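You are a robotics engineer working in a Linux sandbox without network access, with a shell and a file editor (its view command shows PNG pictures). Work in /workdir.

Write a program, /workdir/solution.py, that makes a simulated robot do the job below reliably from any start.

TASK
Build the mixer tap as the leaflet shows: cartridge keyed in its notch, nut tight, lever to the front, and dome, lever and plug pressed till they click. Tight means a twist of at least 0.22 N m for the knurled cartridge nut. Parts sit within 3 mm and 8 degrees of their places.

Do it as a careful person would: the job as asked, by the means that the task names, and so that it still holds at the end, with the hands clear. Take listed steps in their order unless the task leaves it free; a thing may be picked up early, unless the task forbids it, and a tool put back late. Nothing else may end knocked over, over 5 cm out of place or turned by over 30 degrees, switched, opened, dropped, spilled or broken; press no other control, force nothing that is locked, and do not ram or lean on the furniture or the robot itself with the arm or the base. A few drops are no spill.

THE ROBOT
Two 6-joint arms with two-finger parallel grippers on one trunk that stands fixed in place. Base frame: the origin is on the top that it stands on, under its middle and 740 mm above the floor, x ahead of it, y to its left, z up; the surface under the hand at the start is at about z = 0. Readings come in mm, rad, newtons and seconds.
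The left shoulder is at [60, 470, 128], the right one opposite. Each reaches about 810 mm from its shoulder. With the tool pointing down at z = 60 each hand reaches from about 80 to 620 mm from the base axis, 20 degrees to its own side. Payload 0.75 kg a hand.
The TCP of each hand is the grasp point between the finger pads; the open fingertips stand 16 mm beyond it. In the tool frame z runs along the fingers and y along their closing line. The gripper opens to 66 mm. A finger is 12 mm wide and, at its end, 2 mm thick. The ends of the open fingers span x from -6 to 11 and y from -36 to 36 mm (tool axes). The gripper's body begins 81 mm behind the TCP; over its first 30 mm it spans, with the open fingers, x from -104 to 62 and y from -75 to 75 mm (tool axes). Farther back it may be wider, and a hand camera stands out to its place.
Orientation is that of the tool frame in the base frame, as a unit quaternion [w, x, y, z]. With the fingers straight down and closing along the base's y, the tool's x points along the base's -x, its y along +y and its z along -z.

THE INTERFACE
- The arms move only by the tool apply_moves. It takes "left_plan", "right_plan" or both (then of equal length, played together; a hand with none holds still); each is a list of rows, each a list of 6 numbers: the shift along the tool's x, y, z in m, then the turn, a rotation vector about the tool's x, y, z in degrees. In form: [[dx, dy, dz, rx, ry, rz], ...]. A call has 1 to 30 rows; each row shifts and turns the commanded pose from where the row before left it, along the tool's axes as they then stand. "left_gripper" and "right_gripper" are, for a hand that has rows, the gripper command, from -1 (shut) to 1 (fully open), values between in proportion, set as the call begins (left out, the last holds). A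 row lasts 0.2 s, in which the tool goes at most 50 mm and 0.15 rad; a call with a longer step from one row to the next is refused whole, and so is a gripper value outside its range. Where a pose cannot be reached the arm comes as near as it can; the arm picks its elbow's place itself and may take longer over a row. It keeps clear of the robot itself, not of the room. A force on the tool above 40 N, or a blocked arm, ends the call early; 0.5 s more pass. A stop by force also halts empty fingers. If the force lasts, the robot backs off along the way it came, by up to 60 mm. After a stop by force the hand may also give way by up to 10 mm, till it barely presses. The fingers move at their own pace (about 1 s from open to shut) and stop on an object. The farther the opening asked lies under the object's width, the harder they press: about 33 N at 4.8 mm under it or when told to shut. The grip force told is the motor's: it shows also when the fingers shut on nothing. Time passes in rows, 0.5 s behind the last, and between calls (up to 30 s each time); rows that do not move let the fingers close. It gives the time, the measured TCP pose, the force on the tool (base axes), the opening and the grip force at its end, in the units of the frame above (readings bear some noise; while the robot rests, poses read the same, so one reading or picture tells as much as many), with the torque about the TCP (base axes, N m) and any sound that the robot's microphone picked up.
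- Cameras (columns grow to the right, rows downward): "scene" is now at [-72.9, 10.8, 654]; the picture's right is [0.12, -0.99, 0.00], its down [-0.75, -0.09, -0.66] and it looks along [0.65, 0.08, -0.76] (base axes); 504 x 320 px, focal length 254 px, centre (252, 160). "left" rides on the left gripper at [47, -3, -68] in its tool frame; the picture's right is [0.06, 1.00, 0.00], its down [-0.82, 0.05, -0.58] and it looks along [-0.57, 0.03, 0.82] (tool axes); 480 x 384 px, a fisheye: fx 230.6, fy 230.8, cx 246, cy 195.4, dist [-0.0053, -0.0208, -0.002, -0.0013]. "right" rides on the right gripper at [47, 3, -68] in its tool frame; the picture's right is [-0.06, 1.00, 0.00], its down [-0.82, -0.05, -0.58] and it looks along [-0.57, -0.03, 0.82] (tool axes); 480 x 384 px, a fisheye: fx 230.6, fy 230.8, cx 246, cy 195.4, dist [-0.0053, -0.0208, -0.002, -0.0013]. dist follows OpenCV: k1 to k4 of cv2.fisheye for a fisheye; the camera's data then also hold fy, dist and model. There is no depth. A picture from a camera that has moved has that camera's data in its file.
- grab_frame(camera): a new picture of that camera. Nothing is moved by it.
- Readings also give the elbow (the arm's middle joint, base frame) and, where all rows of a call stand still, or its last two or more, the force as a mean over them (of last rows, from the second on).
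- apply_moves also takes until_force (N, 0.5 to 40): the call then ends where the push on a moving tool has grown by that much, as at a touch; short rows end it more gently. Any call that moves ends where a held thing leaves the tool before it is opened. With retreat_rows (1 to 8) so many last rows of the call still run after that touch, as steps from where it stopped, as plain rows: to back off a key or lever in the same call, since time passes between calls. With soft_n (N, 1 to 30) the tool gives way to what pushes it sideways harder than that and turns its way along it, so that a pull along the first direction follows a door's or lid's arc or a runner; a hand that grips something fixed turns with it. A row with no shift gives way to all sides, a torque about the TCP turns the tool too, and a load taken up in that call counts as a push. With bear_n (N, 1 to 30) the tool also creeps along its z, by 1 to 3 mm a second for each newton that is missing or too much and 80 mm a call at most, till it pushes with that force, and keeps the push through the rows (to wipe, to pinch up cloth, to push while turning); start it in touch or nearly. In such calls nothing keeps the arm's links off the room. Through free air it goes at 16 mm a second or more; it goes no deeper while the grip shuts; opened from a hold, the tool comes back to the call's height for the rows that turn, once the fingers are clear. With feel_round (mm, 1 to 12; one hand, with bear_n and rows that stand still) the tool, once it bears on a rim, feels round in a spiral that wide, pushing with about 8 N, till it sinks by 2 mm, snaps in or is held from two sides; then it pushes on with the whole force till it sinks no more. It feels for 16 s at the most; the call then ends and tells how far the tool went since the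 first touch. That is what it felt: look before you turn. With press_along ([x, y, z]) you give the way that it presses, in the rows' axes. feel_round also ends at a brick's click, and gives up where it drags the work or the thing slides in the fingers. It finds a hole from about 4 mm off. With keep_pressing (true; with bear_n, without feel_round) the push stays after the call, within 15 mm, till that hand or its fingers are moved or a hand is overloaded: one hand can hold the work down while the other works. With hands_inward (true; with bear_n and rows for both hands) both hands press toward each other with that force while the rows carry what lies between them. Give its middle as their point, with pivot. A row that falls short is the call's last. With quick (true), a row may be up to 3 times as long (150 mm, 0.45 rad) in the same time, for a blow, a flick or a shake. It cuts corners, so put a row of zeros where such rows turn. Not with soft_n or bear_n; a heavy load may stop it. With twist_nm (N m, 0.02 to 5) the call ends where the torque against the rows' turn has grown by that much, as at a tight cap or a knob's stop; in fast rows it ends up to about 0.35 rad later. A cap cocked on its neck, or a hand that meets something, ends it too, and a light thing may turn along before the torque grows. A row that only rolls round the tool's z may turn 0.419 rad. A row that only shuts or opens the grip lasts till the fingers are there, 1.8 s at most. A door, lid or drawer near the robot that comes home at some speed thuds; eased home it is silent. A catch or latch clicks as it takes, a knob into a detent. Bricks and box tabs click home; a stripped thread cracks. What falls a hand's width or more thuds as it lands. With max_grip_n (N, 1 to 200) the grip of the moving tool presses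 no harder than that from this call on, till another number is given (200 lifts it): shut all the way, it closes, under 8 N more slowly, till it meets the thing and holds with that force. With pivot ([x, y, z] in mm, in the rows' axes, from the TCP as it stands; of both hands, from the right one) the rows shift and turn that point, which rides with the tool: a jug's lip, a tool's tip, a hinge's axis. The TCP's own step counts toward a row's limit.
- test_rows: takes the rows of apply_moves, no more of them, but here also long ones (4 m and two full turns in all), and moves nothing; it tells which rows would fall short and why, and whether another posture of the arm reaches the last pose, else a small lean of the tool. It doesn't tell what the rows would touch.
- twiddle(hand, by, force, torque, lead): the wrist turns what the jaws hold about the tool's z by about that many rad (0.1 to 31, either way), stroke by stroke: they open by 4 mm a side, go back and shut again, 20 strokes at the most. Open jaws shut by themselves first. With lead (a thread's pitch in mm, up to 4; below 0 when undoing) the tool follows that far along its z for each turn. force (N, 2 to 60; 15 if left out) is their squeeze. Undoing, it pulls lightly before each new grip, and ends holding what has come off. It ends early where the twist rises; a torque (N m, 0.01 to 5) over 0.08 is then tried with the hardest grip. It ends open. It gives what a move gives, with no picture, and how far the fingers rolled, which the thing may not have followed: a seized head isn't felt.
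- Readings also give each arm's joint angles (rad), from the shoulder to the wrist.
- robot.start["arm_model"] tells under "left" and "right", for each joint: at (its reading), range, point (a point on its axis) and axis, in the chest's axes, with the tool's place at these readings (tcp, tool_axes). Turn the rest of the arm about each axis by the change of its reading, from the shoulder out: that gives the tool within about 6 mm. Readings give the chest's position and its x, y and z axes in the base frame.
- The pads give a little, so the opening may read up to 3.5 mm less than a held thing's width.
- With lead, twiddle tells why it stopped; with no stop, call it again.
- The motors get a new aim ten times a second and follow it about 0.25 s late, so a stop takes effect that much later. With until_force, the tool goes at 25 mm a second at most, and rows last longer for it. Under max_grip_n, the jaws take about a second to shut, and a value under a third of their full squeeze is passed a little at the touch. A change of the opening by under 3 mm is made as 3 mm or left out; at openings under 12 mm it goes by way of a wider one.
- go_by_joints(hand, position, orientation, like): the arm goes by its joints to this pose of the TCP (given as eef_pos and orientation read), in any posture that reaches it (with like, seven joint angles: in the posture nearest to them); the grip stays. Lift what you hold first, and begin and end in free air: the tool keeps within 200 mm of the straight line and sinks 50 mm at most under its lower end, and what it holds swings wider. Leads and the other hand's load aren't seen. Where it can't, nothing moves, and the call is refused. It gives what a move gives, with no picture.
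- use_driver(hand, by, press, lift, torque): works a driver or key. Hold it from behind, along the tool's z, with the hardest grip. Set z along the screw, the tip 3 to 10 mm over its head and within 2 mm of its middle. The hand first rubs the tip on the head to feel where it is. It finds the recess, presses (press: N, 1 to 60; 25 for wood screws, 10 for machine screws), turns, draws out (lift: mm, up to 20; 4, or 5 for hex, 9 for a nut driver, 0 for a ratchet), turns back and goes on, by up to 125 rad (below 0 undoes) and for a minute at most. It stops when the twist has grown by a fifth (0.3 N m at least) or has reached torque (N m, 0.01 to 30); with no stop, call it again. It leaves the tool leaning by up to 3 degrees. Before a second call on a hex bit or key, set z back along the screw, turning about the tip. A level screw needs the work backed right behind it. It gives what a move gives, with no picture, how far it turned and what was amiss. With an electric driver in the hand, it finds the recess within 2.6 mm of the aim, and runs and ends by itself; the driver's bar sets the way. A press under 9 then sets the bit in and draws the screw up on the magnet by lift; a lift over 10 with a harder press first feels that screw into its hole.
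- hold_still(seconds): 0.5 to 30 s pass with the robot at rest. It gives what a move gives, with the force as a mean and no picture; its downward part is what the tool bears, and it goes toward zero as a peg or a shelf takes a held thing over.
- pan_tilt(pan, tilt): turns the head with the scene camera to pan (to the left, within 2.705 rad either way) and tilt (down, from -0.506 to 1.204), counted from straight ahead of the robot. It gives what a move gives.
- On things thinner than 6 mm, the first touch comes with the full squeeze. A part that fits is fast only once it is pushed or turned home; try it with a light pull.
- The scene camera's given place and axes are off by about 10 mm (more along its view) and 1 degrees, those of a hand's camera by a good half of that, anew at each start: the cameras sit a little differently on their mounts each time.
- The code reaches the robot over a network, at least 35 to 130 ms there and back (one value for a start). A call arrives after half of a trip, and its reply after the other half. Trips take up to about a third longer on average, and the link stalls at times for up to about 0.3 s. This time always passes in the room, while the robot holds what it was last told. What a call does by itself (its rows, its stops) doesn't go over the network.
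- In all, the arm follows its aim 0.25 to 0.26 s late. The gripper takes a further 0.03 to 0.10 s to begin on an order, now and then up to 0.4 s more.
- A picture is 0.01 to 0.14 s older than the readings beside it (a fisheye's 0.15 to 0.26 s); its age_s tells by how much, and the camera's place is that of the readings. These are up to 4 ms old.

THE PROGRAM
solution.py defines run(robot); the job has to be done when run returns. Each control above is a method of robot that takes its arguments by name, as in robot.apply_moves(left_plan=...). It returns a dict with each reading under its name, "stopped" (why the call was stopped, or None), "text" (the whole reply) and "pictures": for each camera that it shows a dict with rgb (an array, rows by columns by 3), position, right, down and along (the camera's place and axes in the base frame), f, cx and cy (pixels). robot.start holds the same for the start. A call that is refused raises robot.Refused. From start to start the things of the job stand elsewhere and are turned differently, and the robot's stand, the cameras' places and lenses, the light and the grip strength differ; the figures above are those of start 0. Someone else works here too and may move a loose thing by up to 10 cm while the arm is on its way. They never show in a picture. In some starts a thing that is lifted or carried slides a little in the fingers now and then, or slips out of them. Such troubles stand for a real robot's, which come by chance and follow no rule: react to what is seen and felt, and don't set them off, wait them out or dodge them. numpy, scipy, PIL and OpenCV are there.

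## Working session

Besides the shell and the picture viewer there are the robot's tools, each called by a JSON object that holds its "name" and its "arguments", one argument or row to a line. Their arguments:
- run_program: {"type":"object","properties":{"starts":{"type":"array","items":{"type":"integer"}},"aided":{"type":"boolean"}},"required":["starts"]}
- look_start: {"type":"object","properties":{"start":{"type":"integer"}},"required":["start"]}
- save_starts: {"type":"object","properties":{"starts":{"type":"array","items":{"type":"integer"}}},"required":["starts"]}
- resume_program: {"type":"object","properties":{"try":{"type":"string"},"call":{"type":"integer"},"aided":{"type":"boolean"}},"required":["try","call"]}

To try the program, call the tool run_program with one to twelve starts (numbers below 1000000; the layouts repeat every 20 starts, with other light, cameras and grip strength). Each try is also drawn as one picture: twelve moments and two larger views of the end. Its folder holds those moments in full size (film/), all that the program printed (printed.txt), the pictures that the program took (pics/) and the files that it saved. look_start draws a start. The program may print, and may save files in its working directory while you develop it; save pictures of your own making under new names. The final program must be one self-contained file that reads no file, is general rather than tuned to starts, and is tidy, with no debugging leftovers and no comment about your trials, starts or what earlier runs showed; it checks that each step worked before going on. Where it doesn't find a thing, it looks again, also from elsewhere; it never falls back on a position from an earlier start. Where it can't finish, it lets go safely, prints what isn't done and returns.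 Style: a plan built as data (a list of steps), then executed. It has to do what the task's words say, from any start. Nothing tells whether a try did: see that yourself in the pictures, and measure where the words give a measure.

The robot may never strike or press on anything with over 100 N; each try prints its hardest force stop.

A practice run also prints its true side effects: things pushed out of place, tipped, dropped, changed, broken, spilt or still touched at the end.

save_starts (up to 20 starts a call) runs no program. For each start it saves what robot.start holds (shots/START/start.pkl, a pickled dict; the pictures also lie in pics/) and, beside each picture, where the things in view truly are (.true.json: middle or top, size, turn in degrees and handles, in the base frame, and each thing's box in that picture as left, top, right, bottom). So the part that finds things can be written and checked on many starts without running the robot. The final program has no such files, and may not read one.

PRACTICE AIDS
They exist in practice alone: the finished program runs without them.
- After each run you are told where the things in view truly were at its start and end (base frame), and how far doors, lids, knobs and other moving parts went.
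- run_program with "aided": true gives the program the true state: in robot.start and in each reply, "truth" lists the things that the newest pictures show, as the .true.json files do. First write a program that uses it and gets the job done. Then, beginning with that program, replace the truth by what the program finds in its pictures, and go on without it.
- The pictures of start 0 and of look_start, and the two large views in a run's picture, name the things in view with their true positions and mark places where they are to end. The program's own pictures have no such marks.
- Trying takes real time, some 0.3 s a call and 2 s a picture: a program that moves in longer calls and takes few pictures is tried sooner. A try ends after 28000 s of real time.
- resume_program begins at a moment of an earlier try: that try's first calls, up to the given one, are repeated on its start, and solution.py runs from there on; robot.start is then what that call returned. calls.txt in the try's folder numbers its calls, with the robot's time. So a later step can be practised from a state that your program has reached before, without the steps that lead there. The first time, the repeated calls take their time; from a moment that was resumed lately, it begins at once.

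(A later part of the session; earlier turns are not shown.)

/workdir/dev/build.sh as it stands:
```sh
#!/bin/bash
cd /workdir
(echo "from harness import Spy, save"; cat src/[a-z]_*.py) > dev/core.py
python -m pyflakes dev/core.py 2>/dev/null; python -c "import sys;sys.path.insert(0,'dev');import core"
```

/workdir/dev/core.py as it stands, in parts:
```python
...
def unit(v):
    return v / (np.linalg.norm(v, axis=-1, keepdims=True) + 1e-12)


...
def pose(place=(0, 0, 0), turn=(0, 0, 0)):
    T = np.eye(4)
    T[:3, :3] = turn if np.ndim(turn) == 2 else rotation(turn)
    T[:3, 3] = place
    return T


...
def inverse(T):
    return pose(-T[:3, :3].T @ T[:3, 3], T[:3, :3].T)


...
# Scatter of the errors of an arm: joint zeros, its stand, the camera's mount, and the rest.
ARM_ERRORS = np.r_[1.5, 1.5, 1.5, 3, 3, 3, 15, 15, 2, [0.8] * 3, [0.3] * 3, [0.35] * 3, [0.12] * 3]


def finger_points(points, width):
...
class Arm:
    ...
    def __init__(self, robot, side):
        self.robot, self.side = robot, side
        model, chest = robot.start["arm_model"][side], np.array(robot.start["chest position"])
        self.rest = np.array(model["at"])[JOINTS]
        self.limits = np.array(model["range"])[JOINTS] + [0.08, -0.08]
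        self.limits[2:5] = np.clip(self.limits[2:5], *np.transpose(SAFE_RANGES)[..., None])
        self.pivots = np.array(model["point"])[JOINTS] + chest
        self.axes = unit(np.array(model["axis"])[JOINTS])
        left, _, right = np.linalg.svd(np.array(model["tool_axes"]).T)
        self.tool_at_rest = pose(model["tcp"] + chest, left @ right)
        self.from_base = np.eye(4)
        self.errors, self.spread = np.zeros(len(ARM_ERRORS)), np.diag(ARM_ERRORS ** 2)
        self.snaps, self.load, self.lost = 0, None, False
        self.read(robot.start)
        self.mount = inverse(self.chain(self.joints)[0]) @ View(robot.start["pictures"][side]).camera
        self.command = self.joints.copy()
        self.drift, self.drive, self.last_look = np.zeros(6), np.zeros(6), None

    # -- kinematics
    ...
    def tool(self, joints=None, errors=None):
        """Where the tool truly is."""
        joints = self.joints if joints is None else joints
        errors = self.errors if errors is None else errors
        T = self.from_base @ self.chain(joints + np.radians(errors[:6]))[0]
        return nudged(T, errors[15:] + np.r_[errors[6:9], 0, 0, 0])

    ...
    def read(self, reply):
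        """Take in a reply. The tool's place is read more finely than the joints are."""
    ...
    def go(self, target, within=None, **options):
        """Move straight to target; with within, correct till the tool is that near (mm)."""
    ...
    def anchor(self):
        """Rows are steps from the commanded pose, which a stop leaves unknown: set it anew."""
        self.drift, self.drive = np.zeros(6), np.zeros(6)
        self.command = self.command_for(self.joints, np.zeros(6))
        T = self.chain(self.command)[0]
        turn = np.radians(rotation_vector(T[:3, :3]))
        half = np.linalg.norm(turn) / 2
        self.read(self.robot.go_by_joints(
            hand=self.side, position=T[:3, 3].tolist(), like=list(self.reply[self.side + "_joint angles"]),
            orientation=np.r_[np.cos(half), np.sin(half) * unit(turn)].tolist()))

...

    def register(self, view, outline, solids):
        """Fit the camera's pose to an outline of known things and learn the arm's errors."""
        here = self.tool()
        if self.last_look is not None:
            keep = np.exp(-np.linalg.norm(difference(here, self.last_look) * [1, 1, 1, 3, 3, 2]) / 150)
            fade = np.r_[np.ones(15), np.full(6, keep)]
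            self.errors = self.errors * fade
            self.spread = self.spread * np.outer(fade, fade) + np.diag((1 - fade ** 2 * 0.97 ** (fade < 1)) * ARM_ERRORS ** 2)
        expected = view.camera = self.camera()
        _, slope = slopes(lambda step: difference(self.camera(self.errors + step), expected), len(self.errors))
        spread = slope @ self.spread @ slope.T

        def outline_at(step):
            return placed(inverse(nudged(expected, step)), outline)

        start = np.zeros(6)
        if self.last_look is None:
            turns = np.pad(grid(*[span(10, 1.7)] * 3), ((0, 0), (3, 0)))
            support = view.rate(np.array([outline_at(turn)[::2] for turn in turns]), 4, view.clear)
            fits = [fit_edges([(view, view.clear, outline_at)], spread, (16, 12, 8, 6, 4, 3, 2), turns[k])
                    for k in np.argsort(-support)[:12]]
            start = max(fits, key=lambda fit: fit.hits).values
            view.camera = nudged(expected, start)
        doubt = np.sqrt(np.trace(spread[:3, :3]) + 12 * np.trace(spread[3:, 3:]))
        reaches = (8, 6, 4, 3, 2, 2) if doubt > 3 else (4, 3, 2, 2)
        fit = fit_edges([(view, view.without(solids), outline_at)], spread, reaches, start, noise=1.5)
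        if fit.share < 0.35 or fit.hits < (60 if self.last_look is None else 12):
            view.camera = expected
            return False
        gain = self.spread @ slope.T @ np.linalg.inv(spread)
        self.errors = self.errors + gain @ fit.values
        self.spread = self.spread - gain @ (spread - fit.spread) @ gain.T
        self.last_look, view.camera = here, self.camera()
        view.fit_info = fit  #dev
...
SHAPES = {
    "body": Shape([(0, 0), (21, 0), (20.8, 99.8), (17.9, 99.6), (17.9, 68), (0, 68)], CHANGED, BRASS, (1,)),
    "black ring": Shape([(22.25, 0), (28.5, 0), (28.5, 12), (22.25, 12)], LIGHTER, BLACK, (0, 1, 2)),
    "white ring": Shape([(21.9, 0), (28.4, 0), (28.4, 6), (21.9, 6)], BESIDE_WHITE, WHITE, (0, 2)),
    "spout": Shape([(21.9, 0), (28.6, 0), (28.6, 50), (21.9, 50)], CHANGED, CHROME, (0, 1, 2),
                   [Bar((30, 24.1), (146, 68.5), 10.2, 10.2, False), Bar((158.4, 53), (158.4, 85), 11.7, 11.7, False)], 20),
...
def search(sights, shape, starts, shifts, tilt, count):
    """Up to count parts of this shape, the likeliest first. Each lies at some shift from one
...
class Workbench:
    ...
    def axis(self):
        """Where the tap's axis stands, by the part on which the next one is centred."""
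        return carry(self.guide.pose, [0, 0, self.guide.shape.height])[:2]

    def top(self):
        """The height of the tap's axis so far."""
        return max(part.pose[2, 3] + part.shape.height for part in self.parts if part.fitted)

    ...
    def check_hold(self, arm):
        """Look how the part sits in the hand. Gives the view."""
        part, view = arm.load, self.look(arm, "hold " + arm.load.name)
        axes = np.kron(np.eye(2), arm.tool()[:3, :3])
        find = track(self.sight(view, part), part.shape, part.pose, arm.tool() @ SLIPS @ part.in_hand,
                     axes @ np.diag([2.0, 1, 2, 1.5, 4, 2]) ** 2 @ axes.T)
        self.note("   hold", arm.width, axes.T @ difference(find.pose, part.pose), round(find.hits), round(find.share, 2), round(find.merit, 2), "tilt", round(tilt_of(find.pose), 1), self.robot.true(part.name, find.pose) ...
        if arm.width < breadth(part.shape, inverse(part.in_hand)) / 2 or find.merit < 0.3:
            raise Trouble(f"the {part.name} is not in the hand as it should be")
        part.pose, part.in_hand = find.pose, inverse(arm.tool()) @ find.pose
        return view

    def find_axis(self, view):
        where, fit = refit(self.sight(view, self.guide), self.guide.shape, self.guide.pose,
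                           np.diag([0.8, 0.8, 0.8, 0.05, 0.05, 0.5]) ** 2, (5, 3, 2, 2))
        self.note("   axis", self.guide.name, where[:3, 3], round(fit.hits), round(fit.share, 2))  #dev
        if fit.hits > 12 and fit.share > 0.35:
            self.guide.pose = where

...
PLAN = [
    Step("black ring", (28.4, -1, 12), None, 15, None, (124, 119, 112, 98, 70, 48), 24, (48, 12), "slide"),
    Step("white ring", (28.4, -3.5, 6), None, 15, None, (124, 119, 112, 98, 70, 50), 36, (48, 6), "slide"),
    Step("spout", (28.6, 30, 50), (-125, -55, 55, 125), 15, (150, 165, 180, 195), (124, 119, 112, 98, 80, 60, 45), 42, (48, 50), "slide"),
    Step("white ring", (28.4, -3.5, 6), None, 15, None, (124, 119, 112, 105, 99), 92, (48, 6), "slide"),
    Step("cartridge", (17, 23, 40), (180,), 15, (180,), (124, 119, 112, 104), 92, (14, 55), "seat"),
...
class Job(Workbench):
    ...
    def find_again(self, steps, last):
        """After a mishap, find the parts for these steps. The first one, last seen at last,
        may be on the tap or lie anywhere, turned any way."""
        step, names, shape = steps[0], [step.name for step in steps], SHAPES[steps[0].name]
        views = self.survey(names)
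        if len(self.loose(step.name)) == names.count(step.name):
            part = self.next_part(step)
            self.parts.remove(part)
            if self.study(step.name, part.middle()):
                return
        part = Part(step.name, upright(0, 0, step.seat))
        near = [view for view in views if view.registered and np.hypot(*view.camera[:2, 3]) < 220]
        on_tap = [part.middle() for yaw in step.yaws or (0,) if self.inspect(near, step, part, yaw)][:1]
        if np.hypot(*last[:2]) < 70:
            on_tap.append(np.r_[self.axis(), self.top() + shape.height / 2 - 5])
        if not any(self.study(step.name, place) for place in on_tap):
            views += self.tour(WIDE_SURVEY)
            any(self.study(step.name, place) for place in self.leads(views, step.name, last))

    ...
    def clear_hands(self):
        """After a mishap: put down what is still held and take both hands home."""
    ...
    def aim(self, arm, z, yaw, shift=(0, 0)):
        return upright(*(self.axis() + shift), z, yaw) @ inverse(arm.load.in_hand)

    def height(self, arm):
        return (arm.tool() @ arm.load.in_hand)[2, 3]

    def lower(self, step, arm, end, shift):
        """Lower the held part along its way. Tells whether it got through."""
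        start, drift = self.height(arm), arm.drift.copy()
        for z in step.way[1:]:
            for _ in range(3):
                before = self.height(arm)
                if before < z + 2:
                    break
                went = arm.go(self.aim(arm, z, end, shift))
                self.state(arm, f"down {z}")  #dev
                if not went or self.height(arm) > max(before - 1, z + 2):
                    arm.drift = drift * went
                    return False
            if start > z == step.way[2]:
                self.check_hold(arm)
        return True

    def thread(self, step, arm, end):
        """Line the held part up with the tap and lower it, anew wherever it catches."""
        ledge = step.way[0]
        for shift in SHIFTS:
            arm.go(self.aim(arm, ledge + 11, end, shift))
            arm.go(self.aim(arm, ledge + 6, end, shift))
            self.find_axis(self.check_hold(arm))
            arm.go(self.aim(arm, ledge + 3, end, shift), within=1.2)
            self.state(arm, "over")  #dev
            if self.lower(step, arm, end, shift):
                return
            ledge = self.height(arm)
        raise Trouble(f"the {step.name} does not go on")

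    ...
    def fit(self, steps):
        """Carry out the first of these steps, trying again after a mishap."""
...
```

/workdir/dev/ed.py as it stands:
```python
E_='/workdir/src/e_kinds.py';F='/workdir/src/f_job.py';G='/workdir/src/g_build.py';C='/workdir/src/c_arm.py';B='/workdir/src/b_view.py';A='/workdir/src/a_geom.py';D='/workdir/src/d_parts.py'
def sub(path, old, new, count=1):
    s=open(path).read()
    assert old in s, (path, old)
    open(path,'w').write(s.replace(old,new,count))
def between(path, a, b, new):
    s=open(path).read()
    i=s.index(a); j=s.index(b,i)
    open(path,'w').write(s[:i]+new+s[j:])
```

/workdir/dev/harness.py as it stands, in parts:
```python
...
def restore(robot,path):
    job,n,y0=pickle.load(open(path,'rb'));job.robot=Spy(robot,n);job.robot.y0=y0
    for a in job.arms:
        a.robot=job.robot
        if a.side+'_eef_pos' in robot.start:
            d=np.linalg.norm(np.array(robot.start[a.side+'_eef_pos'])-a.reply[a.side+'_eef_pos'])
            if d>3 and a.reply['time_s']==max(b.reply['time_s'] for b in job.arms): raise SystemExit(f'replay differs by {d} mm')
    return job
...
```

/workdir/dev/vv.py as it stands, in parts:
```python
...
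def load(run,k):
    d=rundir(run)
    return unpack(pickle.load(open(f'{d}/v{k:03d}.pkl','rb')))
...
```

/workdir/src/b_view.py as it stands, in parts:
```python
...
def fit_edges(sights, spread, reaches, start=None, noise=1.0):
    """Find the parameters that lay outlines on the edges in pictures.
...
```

```bash
cd /workdir; cat > /tmp/st.py <<'E'
import re,glob,numpy as np,collections
for f in sorted(glob.glob('runs/03[1-9]*/log.txt')):
    L=open(f).read().splitlines()
    name=None;seq=[];out=[]
    for l in L+['x plan end ']:
        m=re.search(r' plan ([a-z ]+?) (left|right|$)',l)
        if m:
            if seq:
                txt=' '.join(seq)
                if txt.count('|')>1 or max(Fs)>11: out.append(f'{name}: {txt} Fmax {max(Fs):.0f}')
            name=m.group(1);seq=[];Fs=[0]
        m=re.search(r'  (over|down \d+) \[(.*?)\].*F \[(.*?)\]',l)
        if m:
            z=float(m.group(2).split()[2]);Fv=np.array(m.group(3).split(),float);Fs.append(np.hypot(*Fv[:2]))
            seq.append(('|' if m.group(1)=='over' else '')+f'{z:.0f}')
    for o in out: print(f[5:16],o[:170])
E
python /tmp/st.py
```

```text
031_start1/ cartridge: |126 119 115 104 Fmax 11
031_start1/ nut: |147 136 126 121 Fmax 11
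031_start4/ dome: |165 153 141 133 125 |166 152 142 133 |163 151 140 135 |163 153 141 135 |165 152 142 135 |164 152 142 135 125 Fmax 5
032_start0/ lever: |166 162 162 |166 160 160 |164 158 156 153 Fmax 8
032_start11 cartridge: |127 123 123 |126 118 115 112 107 105 Fmax 15
032_start11 nut: |134 131 131 |134 127 121 Fmax 10
032_start11 dome: |138 135 135 |138 131 123 115 114 108 105 Fmax 10
032_start11 lever: |165 159 157 158 |160 160 156 153 Fmax 12
037_start0/ spout: |127 120 110 96 81 60 43 Fmax 12
037_start0/ nut: |135 130 130 |134 131 124 121 Fmax 5
037_start1/ spout: |127 121 109 97 82 80 60 45 Fmax 12
037_start12 cartridge: |127 120 119 115 115 |120 116 116 |118 118 |122 120 117 115 114 110 107 107 |110 110 |114 114 |118 115 114 |119 115 114 109 109 |111 111 |116 116 Fmax 18
038_start10 spout: |128 119 113 99 79 62 61 44 Fmax 12
038_start13 cartridge: |127 121 121 112 107 104 Fmax 11
038_start13 nut: |134 131 131 |133 128 121 Fmax 8
038_start13 lever: |164 161 157 154 151 Fmax 13
038_start15 black ring: |126 119 112 99 69 48 Fmax 11
038_start15 spout: |126 120 111 98 80 60 45 Fmax 13
039_start18 white ring: |128 119 113 97 82 82 |86 75 73 72 |75 72 51 Fmax 18
039_start18 spout: |126 118 111 99 78 63 61 46 Fmax 14
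039_start18 cartridge: |128 121 113 106 106 |108 106 106 |109 106 Fmax 11
039_start23 spout: |127 117 114 111 100 81 61 45 Fmax 12
039_start23 cartridge: |128 119 115 112 102 Fmax 11
039_start23 dome: |140 134 132 131 126 126 |130 127 126 123 118 113 110 109 |114 108 105 Fmax 9
039_start23 plug: |178 |184 |181 Fmax 6
039_start33 cartridge: |126 120 120 |122 121 120 |122 123 |126 121 116 116 |118 118 |122 121 |124 122 122 |124 122 121 120 |124 122 120 116 116 |117 117 Fmax 12
039_start33 nut: |135 131 131 |135 131 130 |134 131 131 |134 130 130 |134 126 121 Fmax 9
039_start36 black ring: |128 120 112 102 100 72 71 51 50 |58 55 55 |58 51 47 Fmax 17
039_start37 spout: |127 119 110 97 82 80 61 44 Fmax 13
```

```bash
cd /workdir/dev; python - <<'E'
from ed import *
sub(C,'''        self.errors, self.spread = np.zeros(len(ARM_ERRORS)), np.diag(ARM_ERRORS ** 2)
''','''        self.errors = np.zeros(len(ARM_ERRORS))
        self.doubt()
''')
sub(C,'''        self.drift, self.drive, self.last_look = np.zeros(6), np.zeros(6), None
''','''        self.drift, self.drive = np.zeros(6), np.zeros(6)
''')
sub(C,'''    def register(self, view, outline, solids):''','''    def doubt(self):
        """Seek the board widely at the next look, and learn the arm's errors afresh."""
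        self.spread, self.last_look = np.diag(ARM_ERRORS ** 2), None

    def register(self, view, outline, solids):''')
sub(C,'''            self.spread = self.spread * np.outer(fade, fade) + np.diag((1 - fade ** 2 * 0.97 ** (fade < 1)) * ARM_ERRORS ** 2)
''','''            renewed = (1 - fade ** 2 * 0.97 ** (fade < 1)) * ARM_ERRORS ** 2 + CREEP ** 2
            self.spread = self.spread * np.outer(fade, fade) + np.diag(renewed)
''')
sub(C,'''[0.35] * 3, [0.12] * 3]
''','''[0.35] * 3, [0.12] * 3]
CREEP = np.r_[np.zeros(6), 0.15, 0.15, np.zeros(13)]  # of the loose board, from one look to the next
''')
sub(C,'''            fits = [fit_edges([(view, view.clear, outline_at)], spread, (16, 12, 8, 6, 4, 3, 2), turns[k])
                    for k in np.argsort(-support)[:12]]
''','''            fits = [fit_edges([(view, view.clear, outline_at)], spread, (16, 12, 8, 6, 4, 3, 2), turn)
                    for turn in [start, *turns[np.argsort(-support)[:12]]]]
''')
sub(C,'''        doubt = np.sqrt(np.trace(spread[:3, :3]) + 12 * np.trace(spread[3:, 3:]))
        reaches = (8, 6, 4, 3, 2, 2) if doubt > 3 else (4, 3, 2, 2)
''','''        scatter = np.sqrt(np.trace(spread[:3, :3]) + 12 * np.trace(spread[3:, 3:]))
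        reaches = (8, 6, 4, 3, 2, 2) if scatter > 3 else (4, 3, 2, 2)
''')
sub(G,'''        step, names, shape = steps[0], [step.name for step in steps], SHAPES[steps[0].name]
''','''        step, names, shape = steps[0], [step.name for step in steps], SHAPES[steps[0].name]
        for arm in self.arms:
            arm.doubt()
''')
sub(F,'''        part.pose, part.in_hand = find.pose, inverse(arm.tool()) @ find.pose
        return view
''','''        if find.hits > 18:
            part.pose, part.in_hand = find.pose, inverse(arm.tool()) @ find.pose
        return view
''')
sub(G,'''    def lower(self, step, arm, end, shift):''','''    def check_fit(self, step, arm):
        """Look at the held part and the tap. A part that is some way on can't be far off the axis."""
        self.find_axis(self.check_hold(arm))
        part, off = arm.load, arm.load.pose[:2, 3] - self.axis()
        if part.pose[2, 3] < step.way[0] - 6:
            part.pose = pose((*(min(1 - np.linalg.norm(off), 0) * unit(off)), 0)) @ part.pose
            part.in_hand = inverse(arm.tool()) @ part.pose

    def lower(self, step, arm, end, shift):''')
sub(G,'''                    arm.drift = drift * went
                    return False
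            if start > z == step.way[2]:
                self.check_hold(arm)
''','''                    arm.drift = drift * went
                    return step.finish == "slide" and self.height(arm) < step.way[-1] + 8
            if start > z == step.way[2]:
                self.check_fit(step, arm)
''')
sub(G,'''            self.find_axis(self.check_hold(arm))
            arm.go(self.aim(arm, ledge + 3''','''            self.check_fit(step, arm)
            arm.go(self.aim(arm, ledge + 3''')
sub(G,'''        self.find_axis(self.check_hold(arm))
        if self.top() >''','''        self.check_fit(step, arm)
        if self.top() >''')
E
grep -n "axis" ../runs/039_start23/log.txt | cut -c1-120 | head -40; cat exp_inject.py; cat inj.sh stub.sh sum.sh
```

```text
55:[53 88s]    axis body [-0.23 -0.35 24.37] 53 0.58
58:[56 90s]    axis body [-0.14  0.01 24.11] 49 0.52
90:[85 122s]    axis body [-0.3  -0.3  24.06] 62 0.68
93:[88 124s]    axis body [-0.24 -0.13 23.74] 55 0.61
129:[119 157s]    axis body [-0.73 -0.09 24.47] 23 0.55
132:[122 160s]    axis body [-0.88  0.48 24.67] 31 0.68
166:[152 193s]    axis body [-0.78  0.06 24.67] 36 0.56
169:[155 195s]    axis body [-0.38  0.15 23.91] 35 0.47
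201:[184 228s]    axis body [-0.47  0.22 24.27] 38 0.57
204:[187 230s]    axis body [-0.75 -0.05 24.35] 35 0.56
216:[199 244s]    axis body [-0.69  0.21 24.77] 35 0.65
246:[229 280s]    axis cartridge [-0.55  0.   92.3 ] 33 0.55
249:[233 284s]    axis cartridge [-0.47  0.69 92.37] 27 0.51
260:[245 297s]    axis cartridge [-0.53  0.64 92.  ] 39 0.55
292:[317 440s]    axis cartridge [-0.71  0.57 91.95] 1 0.54
295:[321 444s]    axis cartridge [-0.53  0.64 92.  ] 0 0.0
304:[332 455s]    axis cartridge [-0.53  0.64 92.  ] 0 0.0
317:[348 470s]    axis cartridge [-0.74  0.76 91.62] 10 0.38
350:[389 519s]    axis cartridge [-1.21  0.57 91.66] 17 0.46
353:[392 521s]    axis cartridge [-1.47  0.5  91.48] 5 0.44
389:[428 561s]    axis lever [ -1.19   0.59 147.45] 81 0.67
392:[431 563s]    axis lever [ -0.92   0.82 147.26] 73 0.65
397:[437 568s]    axis lever [ -0.71   0.8  147.15] 77 0.68
403:[447 578s]    axis lever [ -0.69   0.96 147.39] 76 0.67
418:[467 599s]    axis lever [ -0.74   0.5  147.36] 64 0.69
"""Practice only: lets parts fall on the way to the tap, to exercise the recovery."""
import core
from core import *
from harness import *
P=1.0; ONLY=None; SEED=0
class Clumsy(Job):
    def put_on(self,step,part,arm,end):
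        n=sum(p.fitted for p in self.parts)
        done=self.__dict__.setdefault('dropped',set())
        rng=np.random.default_rng([int(abs(self.arms[0].rest[0])*1e4),n,SEED])
        if n in done or rng.random()>P or (ONLY and step.name not in ONLY): return core.Job0.put_on(self,step,part,arm,end)
        done.add(n)
        a=arm.tool()@part.in_hand;b=upright(*self.axis(),self.top()+22,end)
        d=difference(b,a);mid=nudged(a,d*rng.uniform(0.1,0.95));mid[2,3]=b[2,3]
        while arm.solve(mid@inverse(part.in_hand)) is None: mid=nudged(mid,difference(b,mid)*.3)
        self.travel(arm,mid@inverse(part.in_hand))
        self.note('DROP',step.name,mid[:3,3])
        T=nudged(arm.tool(),np.r_[unit(d[:3]*[1,1,0])*15,0,0,0])
        arm.follow(arm.line_to(T),**{arm.side+'_gripper':1.0})
        arm.lost=True;part.pose=arm.tool()@part.in_hand
        raise Trouble('dropped on purpose')
core.Job0=core.Job;core.Job=Clumsy;core.ATTEMPTS=4
run=core.run
#!/bin/bash
# usage: inj.sh "python list or None" P SEED
cd /workdir; bash dev/build.sh
printf "import sys; sys.path.insert(0,'/workdir/dev')\nimport exp_inject as e\ne.ONLY=$1;e.P=${2:-1};e.SEED=${3:-0}\nrun=e.run\n" > solution.py
#!/bin/bash
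cd /workdir; bash dev/build.sh
printf "import sys; sys.path.insert(0,'/workdir/dev')\nfrom core import run\n" > solution.py
#!/bin/bash
# usage: sum.sh RUN [width]
cd /workdir/runs; for d in $1*; do echo "== $d"; grep "DROP\|TROUBLE\|study\|turn up\|put down\|left the tool\|Traceback" $d/log.txt | sed 's/^\[\([0-9]*\) [0-9]*s\] */\1 /; s/\[ *\([0-9]\.[0-9]*\) [^]]*\] | ERR/\1 ERR/' | tr -s ' ' | cut -c1-${2:-130} | head -${3:-30}; tail -1 $d/printed.txt | grep -i "stopped\|error" | cut -c1-150; done
```

```bash
cd /workdir/dev; python - <<'E'
from ed import *
sub(F,"if find.hits > 18:","if find.hits > 0.6 * part.shape.radius:")
E
bash build.sh; sed -n 1,52p harness.py; sed -n 68,120p harness.py; grep CHECKPOINT ../runs/039_start36/log.txt; cat > /workdir/solution.py <<'E'
import sys; sys.path.insert(0,'/workdir/dev')
from core import *
from harness import *
def run(robot):
    job=restore(robot,'/workdir/runs/039_start36/ck_found1_9.pkl')
    steps=list(PLAN)
    job.clear_hands();job.find_again(steps,np.zeros(3))
    job.fit(steps);steps.pop(0);job.fit(steps)
E
```

```text
import pickle, os, sys, time, numpy as np
np.set_printoptions(precision=2,suppress=True,linewidth=200)
NAMES={'black base ring':'black ring','white slide ring':'white ring','swivel spout':'spout','blue tap cartridge':'cartridge','knurled cartridge nut':'nut','chrome dome':'dome','tap lever':'lever','red lever plug':'plug'}
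class Spy:
    """development only: counts and logs the calls"""
    def __init__(s,robot,n=0):
        s.__dict__.update(robot=robot,n=n,last=robot.start,truth=robot.start.get('truth'),f=open('log.txt','a'),k=0,picture=None,g=open('replies.txt','a'))
        s.y0=([t['centre'][1] for t in s.truth or [] if t['name']=='tap body']+[None])[0]
    def log(s,*a):
        print(f'[{s.n} {s.last.get("time_s",0):.0f}s]',*a,file=s.f,flush=True)
    def __getattr__(s,name):
        t=getattr(s.robot,name)
        if name in('start','Refused'): return t
        def call(**kw):
            s.n+=1
            r=t(**kw)
            if r.get('truth'): s.truth=r['truth']
            if name=='grab_frame': s.picture=r['pictures'][kw['camera']]
            else:
                s.last=r
                print(f'#{s.n}',name,{k:(np.round(v,4).tolist() if 'plan' in k else v) for k,v in kw.items()},'\n',r['text'].split('truth')[0],file=s.g,flush=True)
                head=[l for l in r['text'].split('\n') if not l.startswith(('left','right','chest','head pan','time_s','truth','stops so far'))]
                if head or r['stopped']: s.log('   >>',name,{k:v for k,v in kw.items() if 'plan' not in k},r['stopped'],'|',' '.join(head)[:500])
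            return r
        return call
    def keep(s,tag,view=None,**what):
        s.k+=1
        small=dict(camera=view.camera,clear=np.packbits(view.clear>0.5),white=view.white,registered=view.registered)
        pickle.dump(dict(tag=tag,pic=s.picture,truth=s.truth,n=s.n,small=small,y0=s.y0,**what),open(f'v{s.k:03d}.pkl','wb'))
        return s.k
    def true(s,name,T):
        from core import carry,yaw_of,wrap
        if not s.truth or s.y0 is None: return ''
        ts=[t for t in s.truth if NAMES.get(t['name'])==name]
        if not ts: return 'TRUE unseen'
        def miss(t): return carry(T,{'spout':(71,0,42.5),'lever':(37,0,19),'cartridge':(2,0,34.5)}.get(name,(0,0,t['size'][2]/2)))-np.array(t['centre'])+[275,s.y0,0]
        t=min(ts,key=lambda t:np.linalg.norm(miss(t)))
        return f"| ERR {miss(t).round(1)} tilt {t['tilt']}"+(f" dyaw {wrap(yaw_of(T)-t['yaw']+(0 if name=='spout' else 90)):.0f}" if name in('spout','lever','cartridge') else '')
def save(job,name):
    r=job.robot;job.robot=None
    for a in job.arms:a.robot=None
    pickle.dump((job,r.n,r.y0),open(f'ck_{name}.pkl','wb'));job.robot=r
    for a in job.arms:a.robot=r
    r.log('CHECKPOINT',name,'call',r.n)
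def restore(robot,path):
    job,n,y0=pickle.load(open(path,'rb'));job.robot=Spy(robot,n);job.robot.y0=y0
    for a in job.arms:
        a.robot=job.robot
        if a.side+'_eef_pos' in robot.start:
            d=np.linalg.norm(np.array(robot.start[a.side+'_eef_pos'])-a.reply[a.side+'_eef_pos'])
            if d>3 and a.reply['time_s']==max(b.reply['time_s'] for b in job.arms): raise SystemExit(f'replay differs by {d} mm')
    return job
[34 42s] CHECKPOINT step0 call 34
[180 280s] CHECKPOINT found1_9 call 180
[268 439s] CHECKPOINT found2_9 call 268
[357 601s] CHECKPOINT found3_9 call 357
[446 762s] CHECKPOINT found4_9 call 446
[538 922s] CHECKPOINT found5_9 call 538
[635 1080s] CHECKPOINT found6_9 call 635
[722 1236s] CHECKPOINT found7_9 call 722
```

{"name": "resume_program", "arguments": {
  "try": "039_start36",
  "call": 180,
  "aided": true
}}

```text
start 36: the program ran to its end; ended at 394 s after 78 calls; force stops 0; side effects: none; picture: runs/040_start36/film.png
truly, at the start (base frame, mm): black base ring middle [245.0, 95.0, 26.0], turned -90.0 degrees; white slide ring middle [245.0, 190.0, 23.0], turned -90.0 degrees; white slide ring middle [330.0, 150.0, 23.0], turned -90.0 degrees; swivel spout middle [420.0, 137.0, 60.0], turned 90.0 degrees; blue tap cartridge middle [244.0, -166.0, 47.0], turned -55.0 degrees; knurled cartridge nut middle [245.0, -260.0, 22.0], turned -90.0 degrees; chrome dome middle [330.0, -175.0, 35.0], turned -90.0 degrees; tap lever middle [420.0, -125.0, 31.0], turned -159.0 degrees; red lever plug middle [324.0, -280.0, 19.0], turned 50.0 degrees; tap body middle [275.0, -40.0, 68.0], turned -90.0 degrees; tap parts board middle [330.0, -40.0, 28.0], turned -90.0 degrees; folded blue t-shirt middle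 [391.0, -497.0, 29.0], turned -89.0 degrees; folded blue t-shirt middle [397.0, -493.0, 9.0], turned -91.0 degrees; mixer tap leaflet middle [636.0, 37.0, 133.0], turned -82.0 degrees; blue work t-shirt middle [378.0, 429.0, 54.0], its own corners (two of the hem, then the upper outer ends) [[467.0, 399.0, 2.0], [418.0, 418.0, 1.0], [481.0, 490.0, 16.0], [451.0, 472.0, 5.0]], the middle of its top edge [348.0, 434.0, 98.0], 10% lying open
truly, at the end (base frame, mm): black base ring middle [269.0, -27.0, 30.0], turned -96.0 degrees; white slide ring middle [241.0, 203.0, 23.0], turned -90.0 degrees; white slide ring middle [268.0, -27.0, 39.0], turned -98.0 degrees; swivel spout middle [416.0, 149.0, 60.0], turned 90.0 degrees; blue tap cartridge middle [237.0, -154.0, 47.0], turned -55.0 degrees; knurled cartridge nut middle [238.0, -248.0, 22.0], turned -90.0 degrees; chrome dome middle [324.0, -163.0, 35.0], turned -90.0 degrees; tap lever middle [414.0, -113.0, 31.0], turned -159.0 degrees; red lever plug middle [317.0, -268.0, 19.0], turned 50.0 degrees; tap body middle [269.0, -27.0, 68.0], turned -90.0 degrees; tap parts board middle [324.0, -28.0, 28.0], turned -90.0 degrees; folded blue t-shirt middle [391.0, -497.0, 29.0], turned -89.0 degrees; folded blue t-shirt middle [397.0, -493.0, 9.0], turned -91.0 degrees; mixer tap leaflet middle [636.0, 37.0, 133.0], turned -82.0 degrees
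```

```bash
cd /workdir; bash dev/stub.sh
```

```text
(no output)
```

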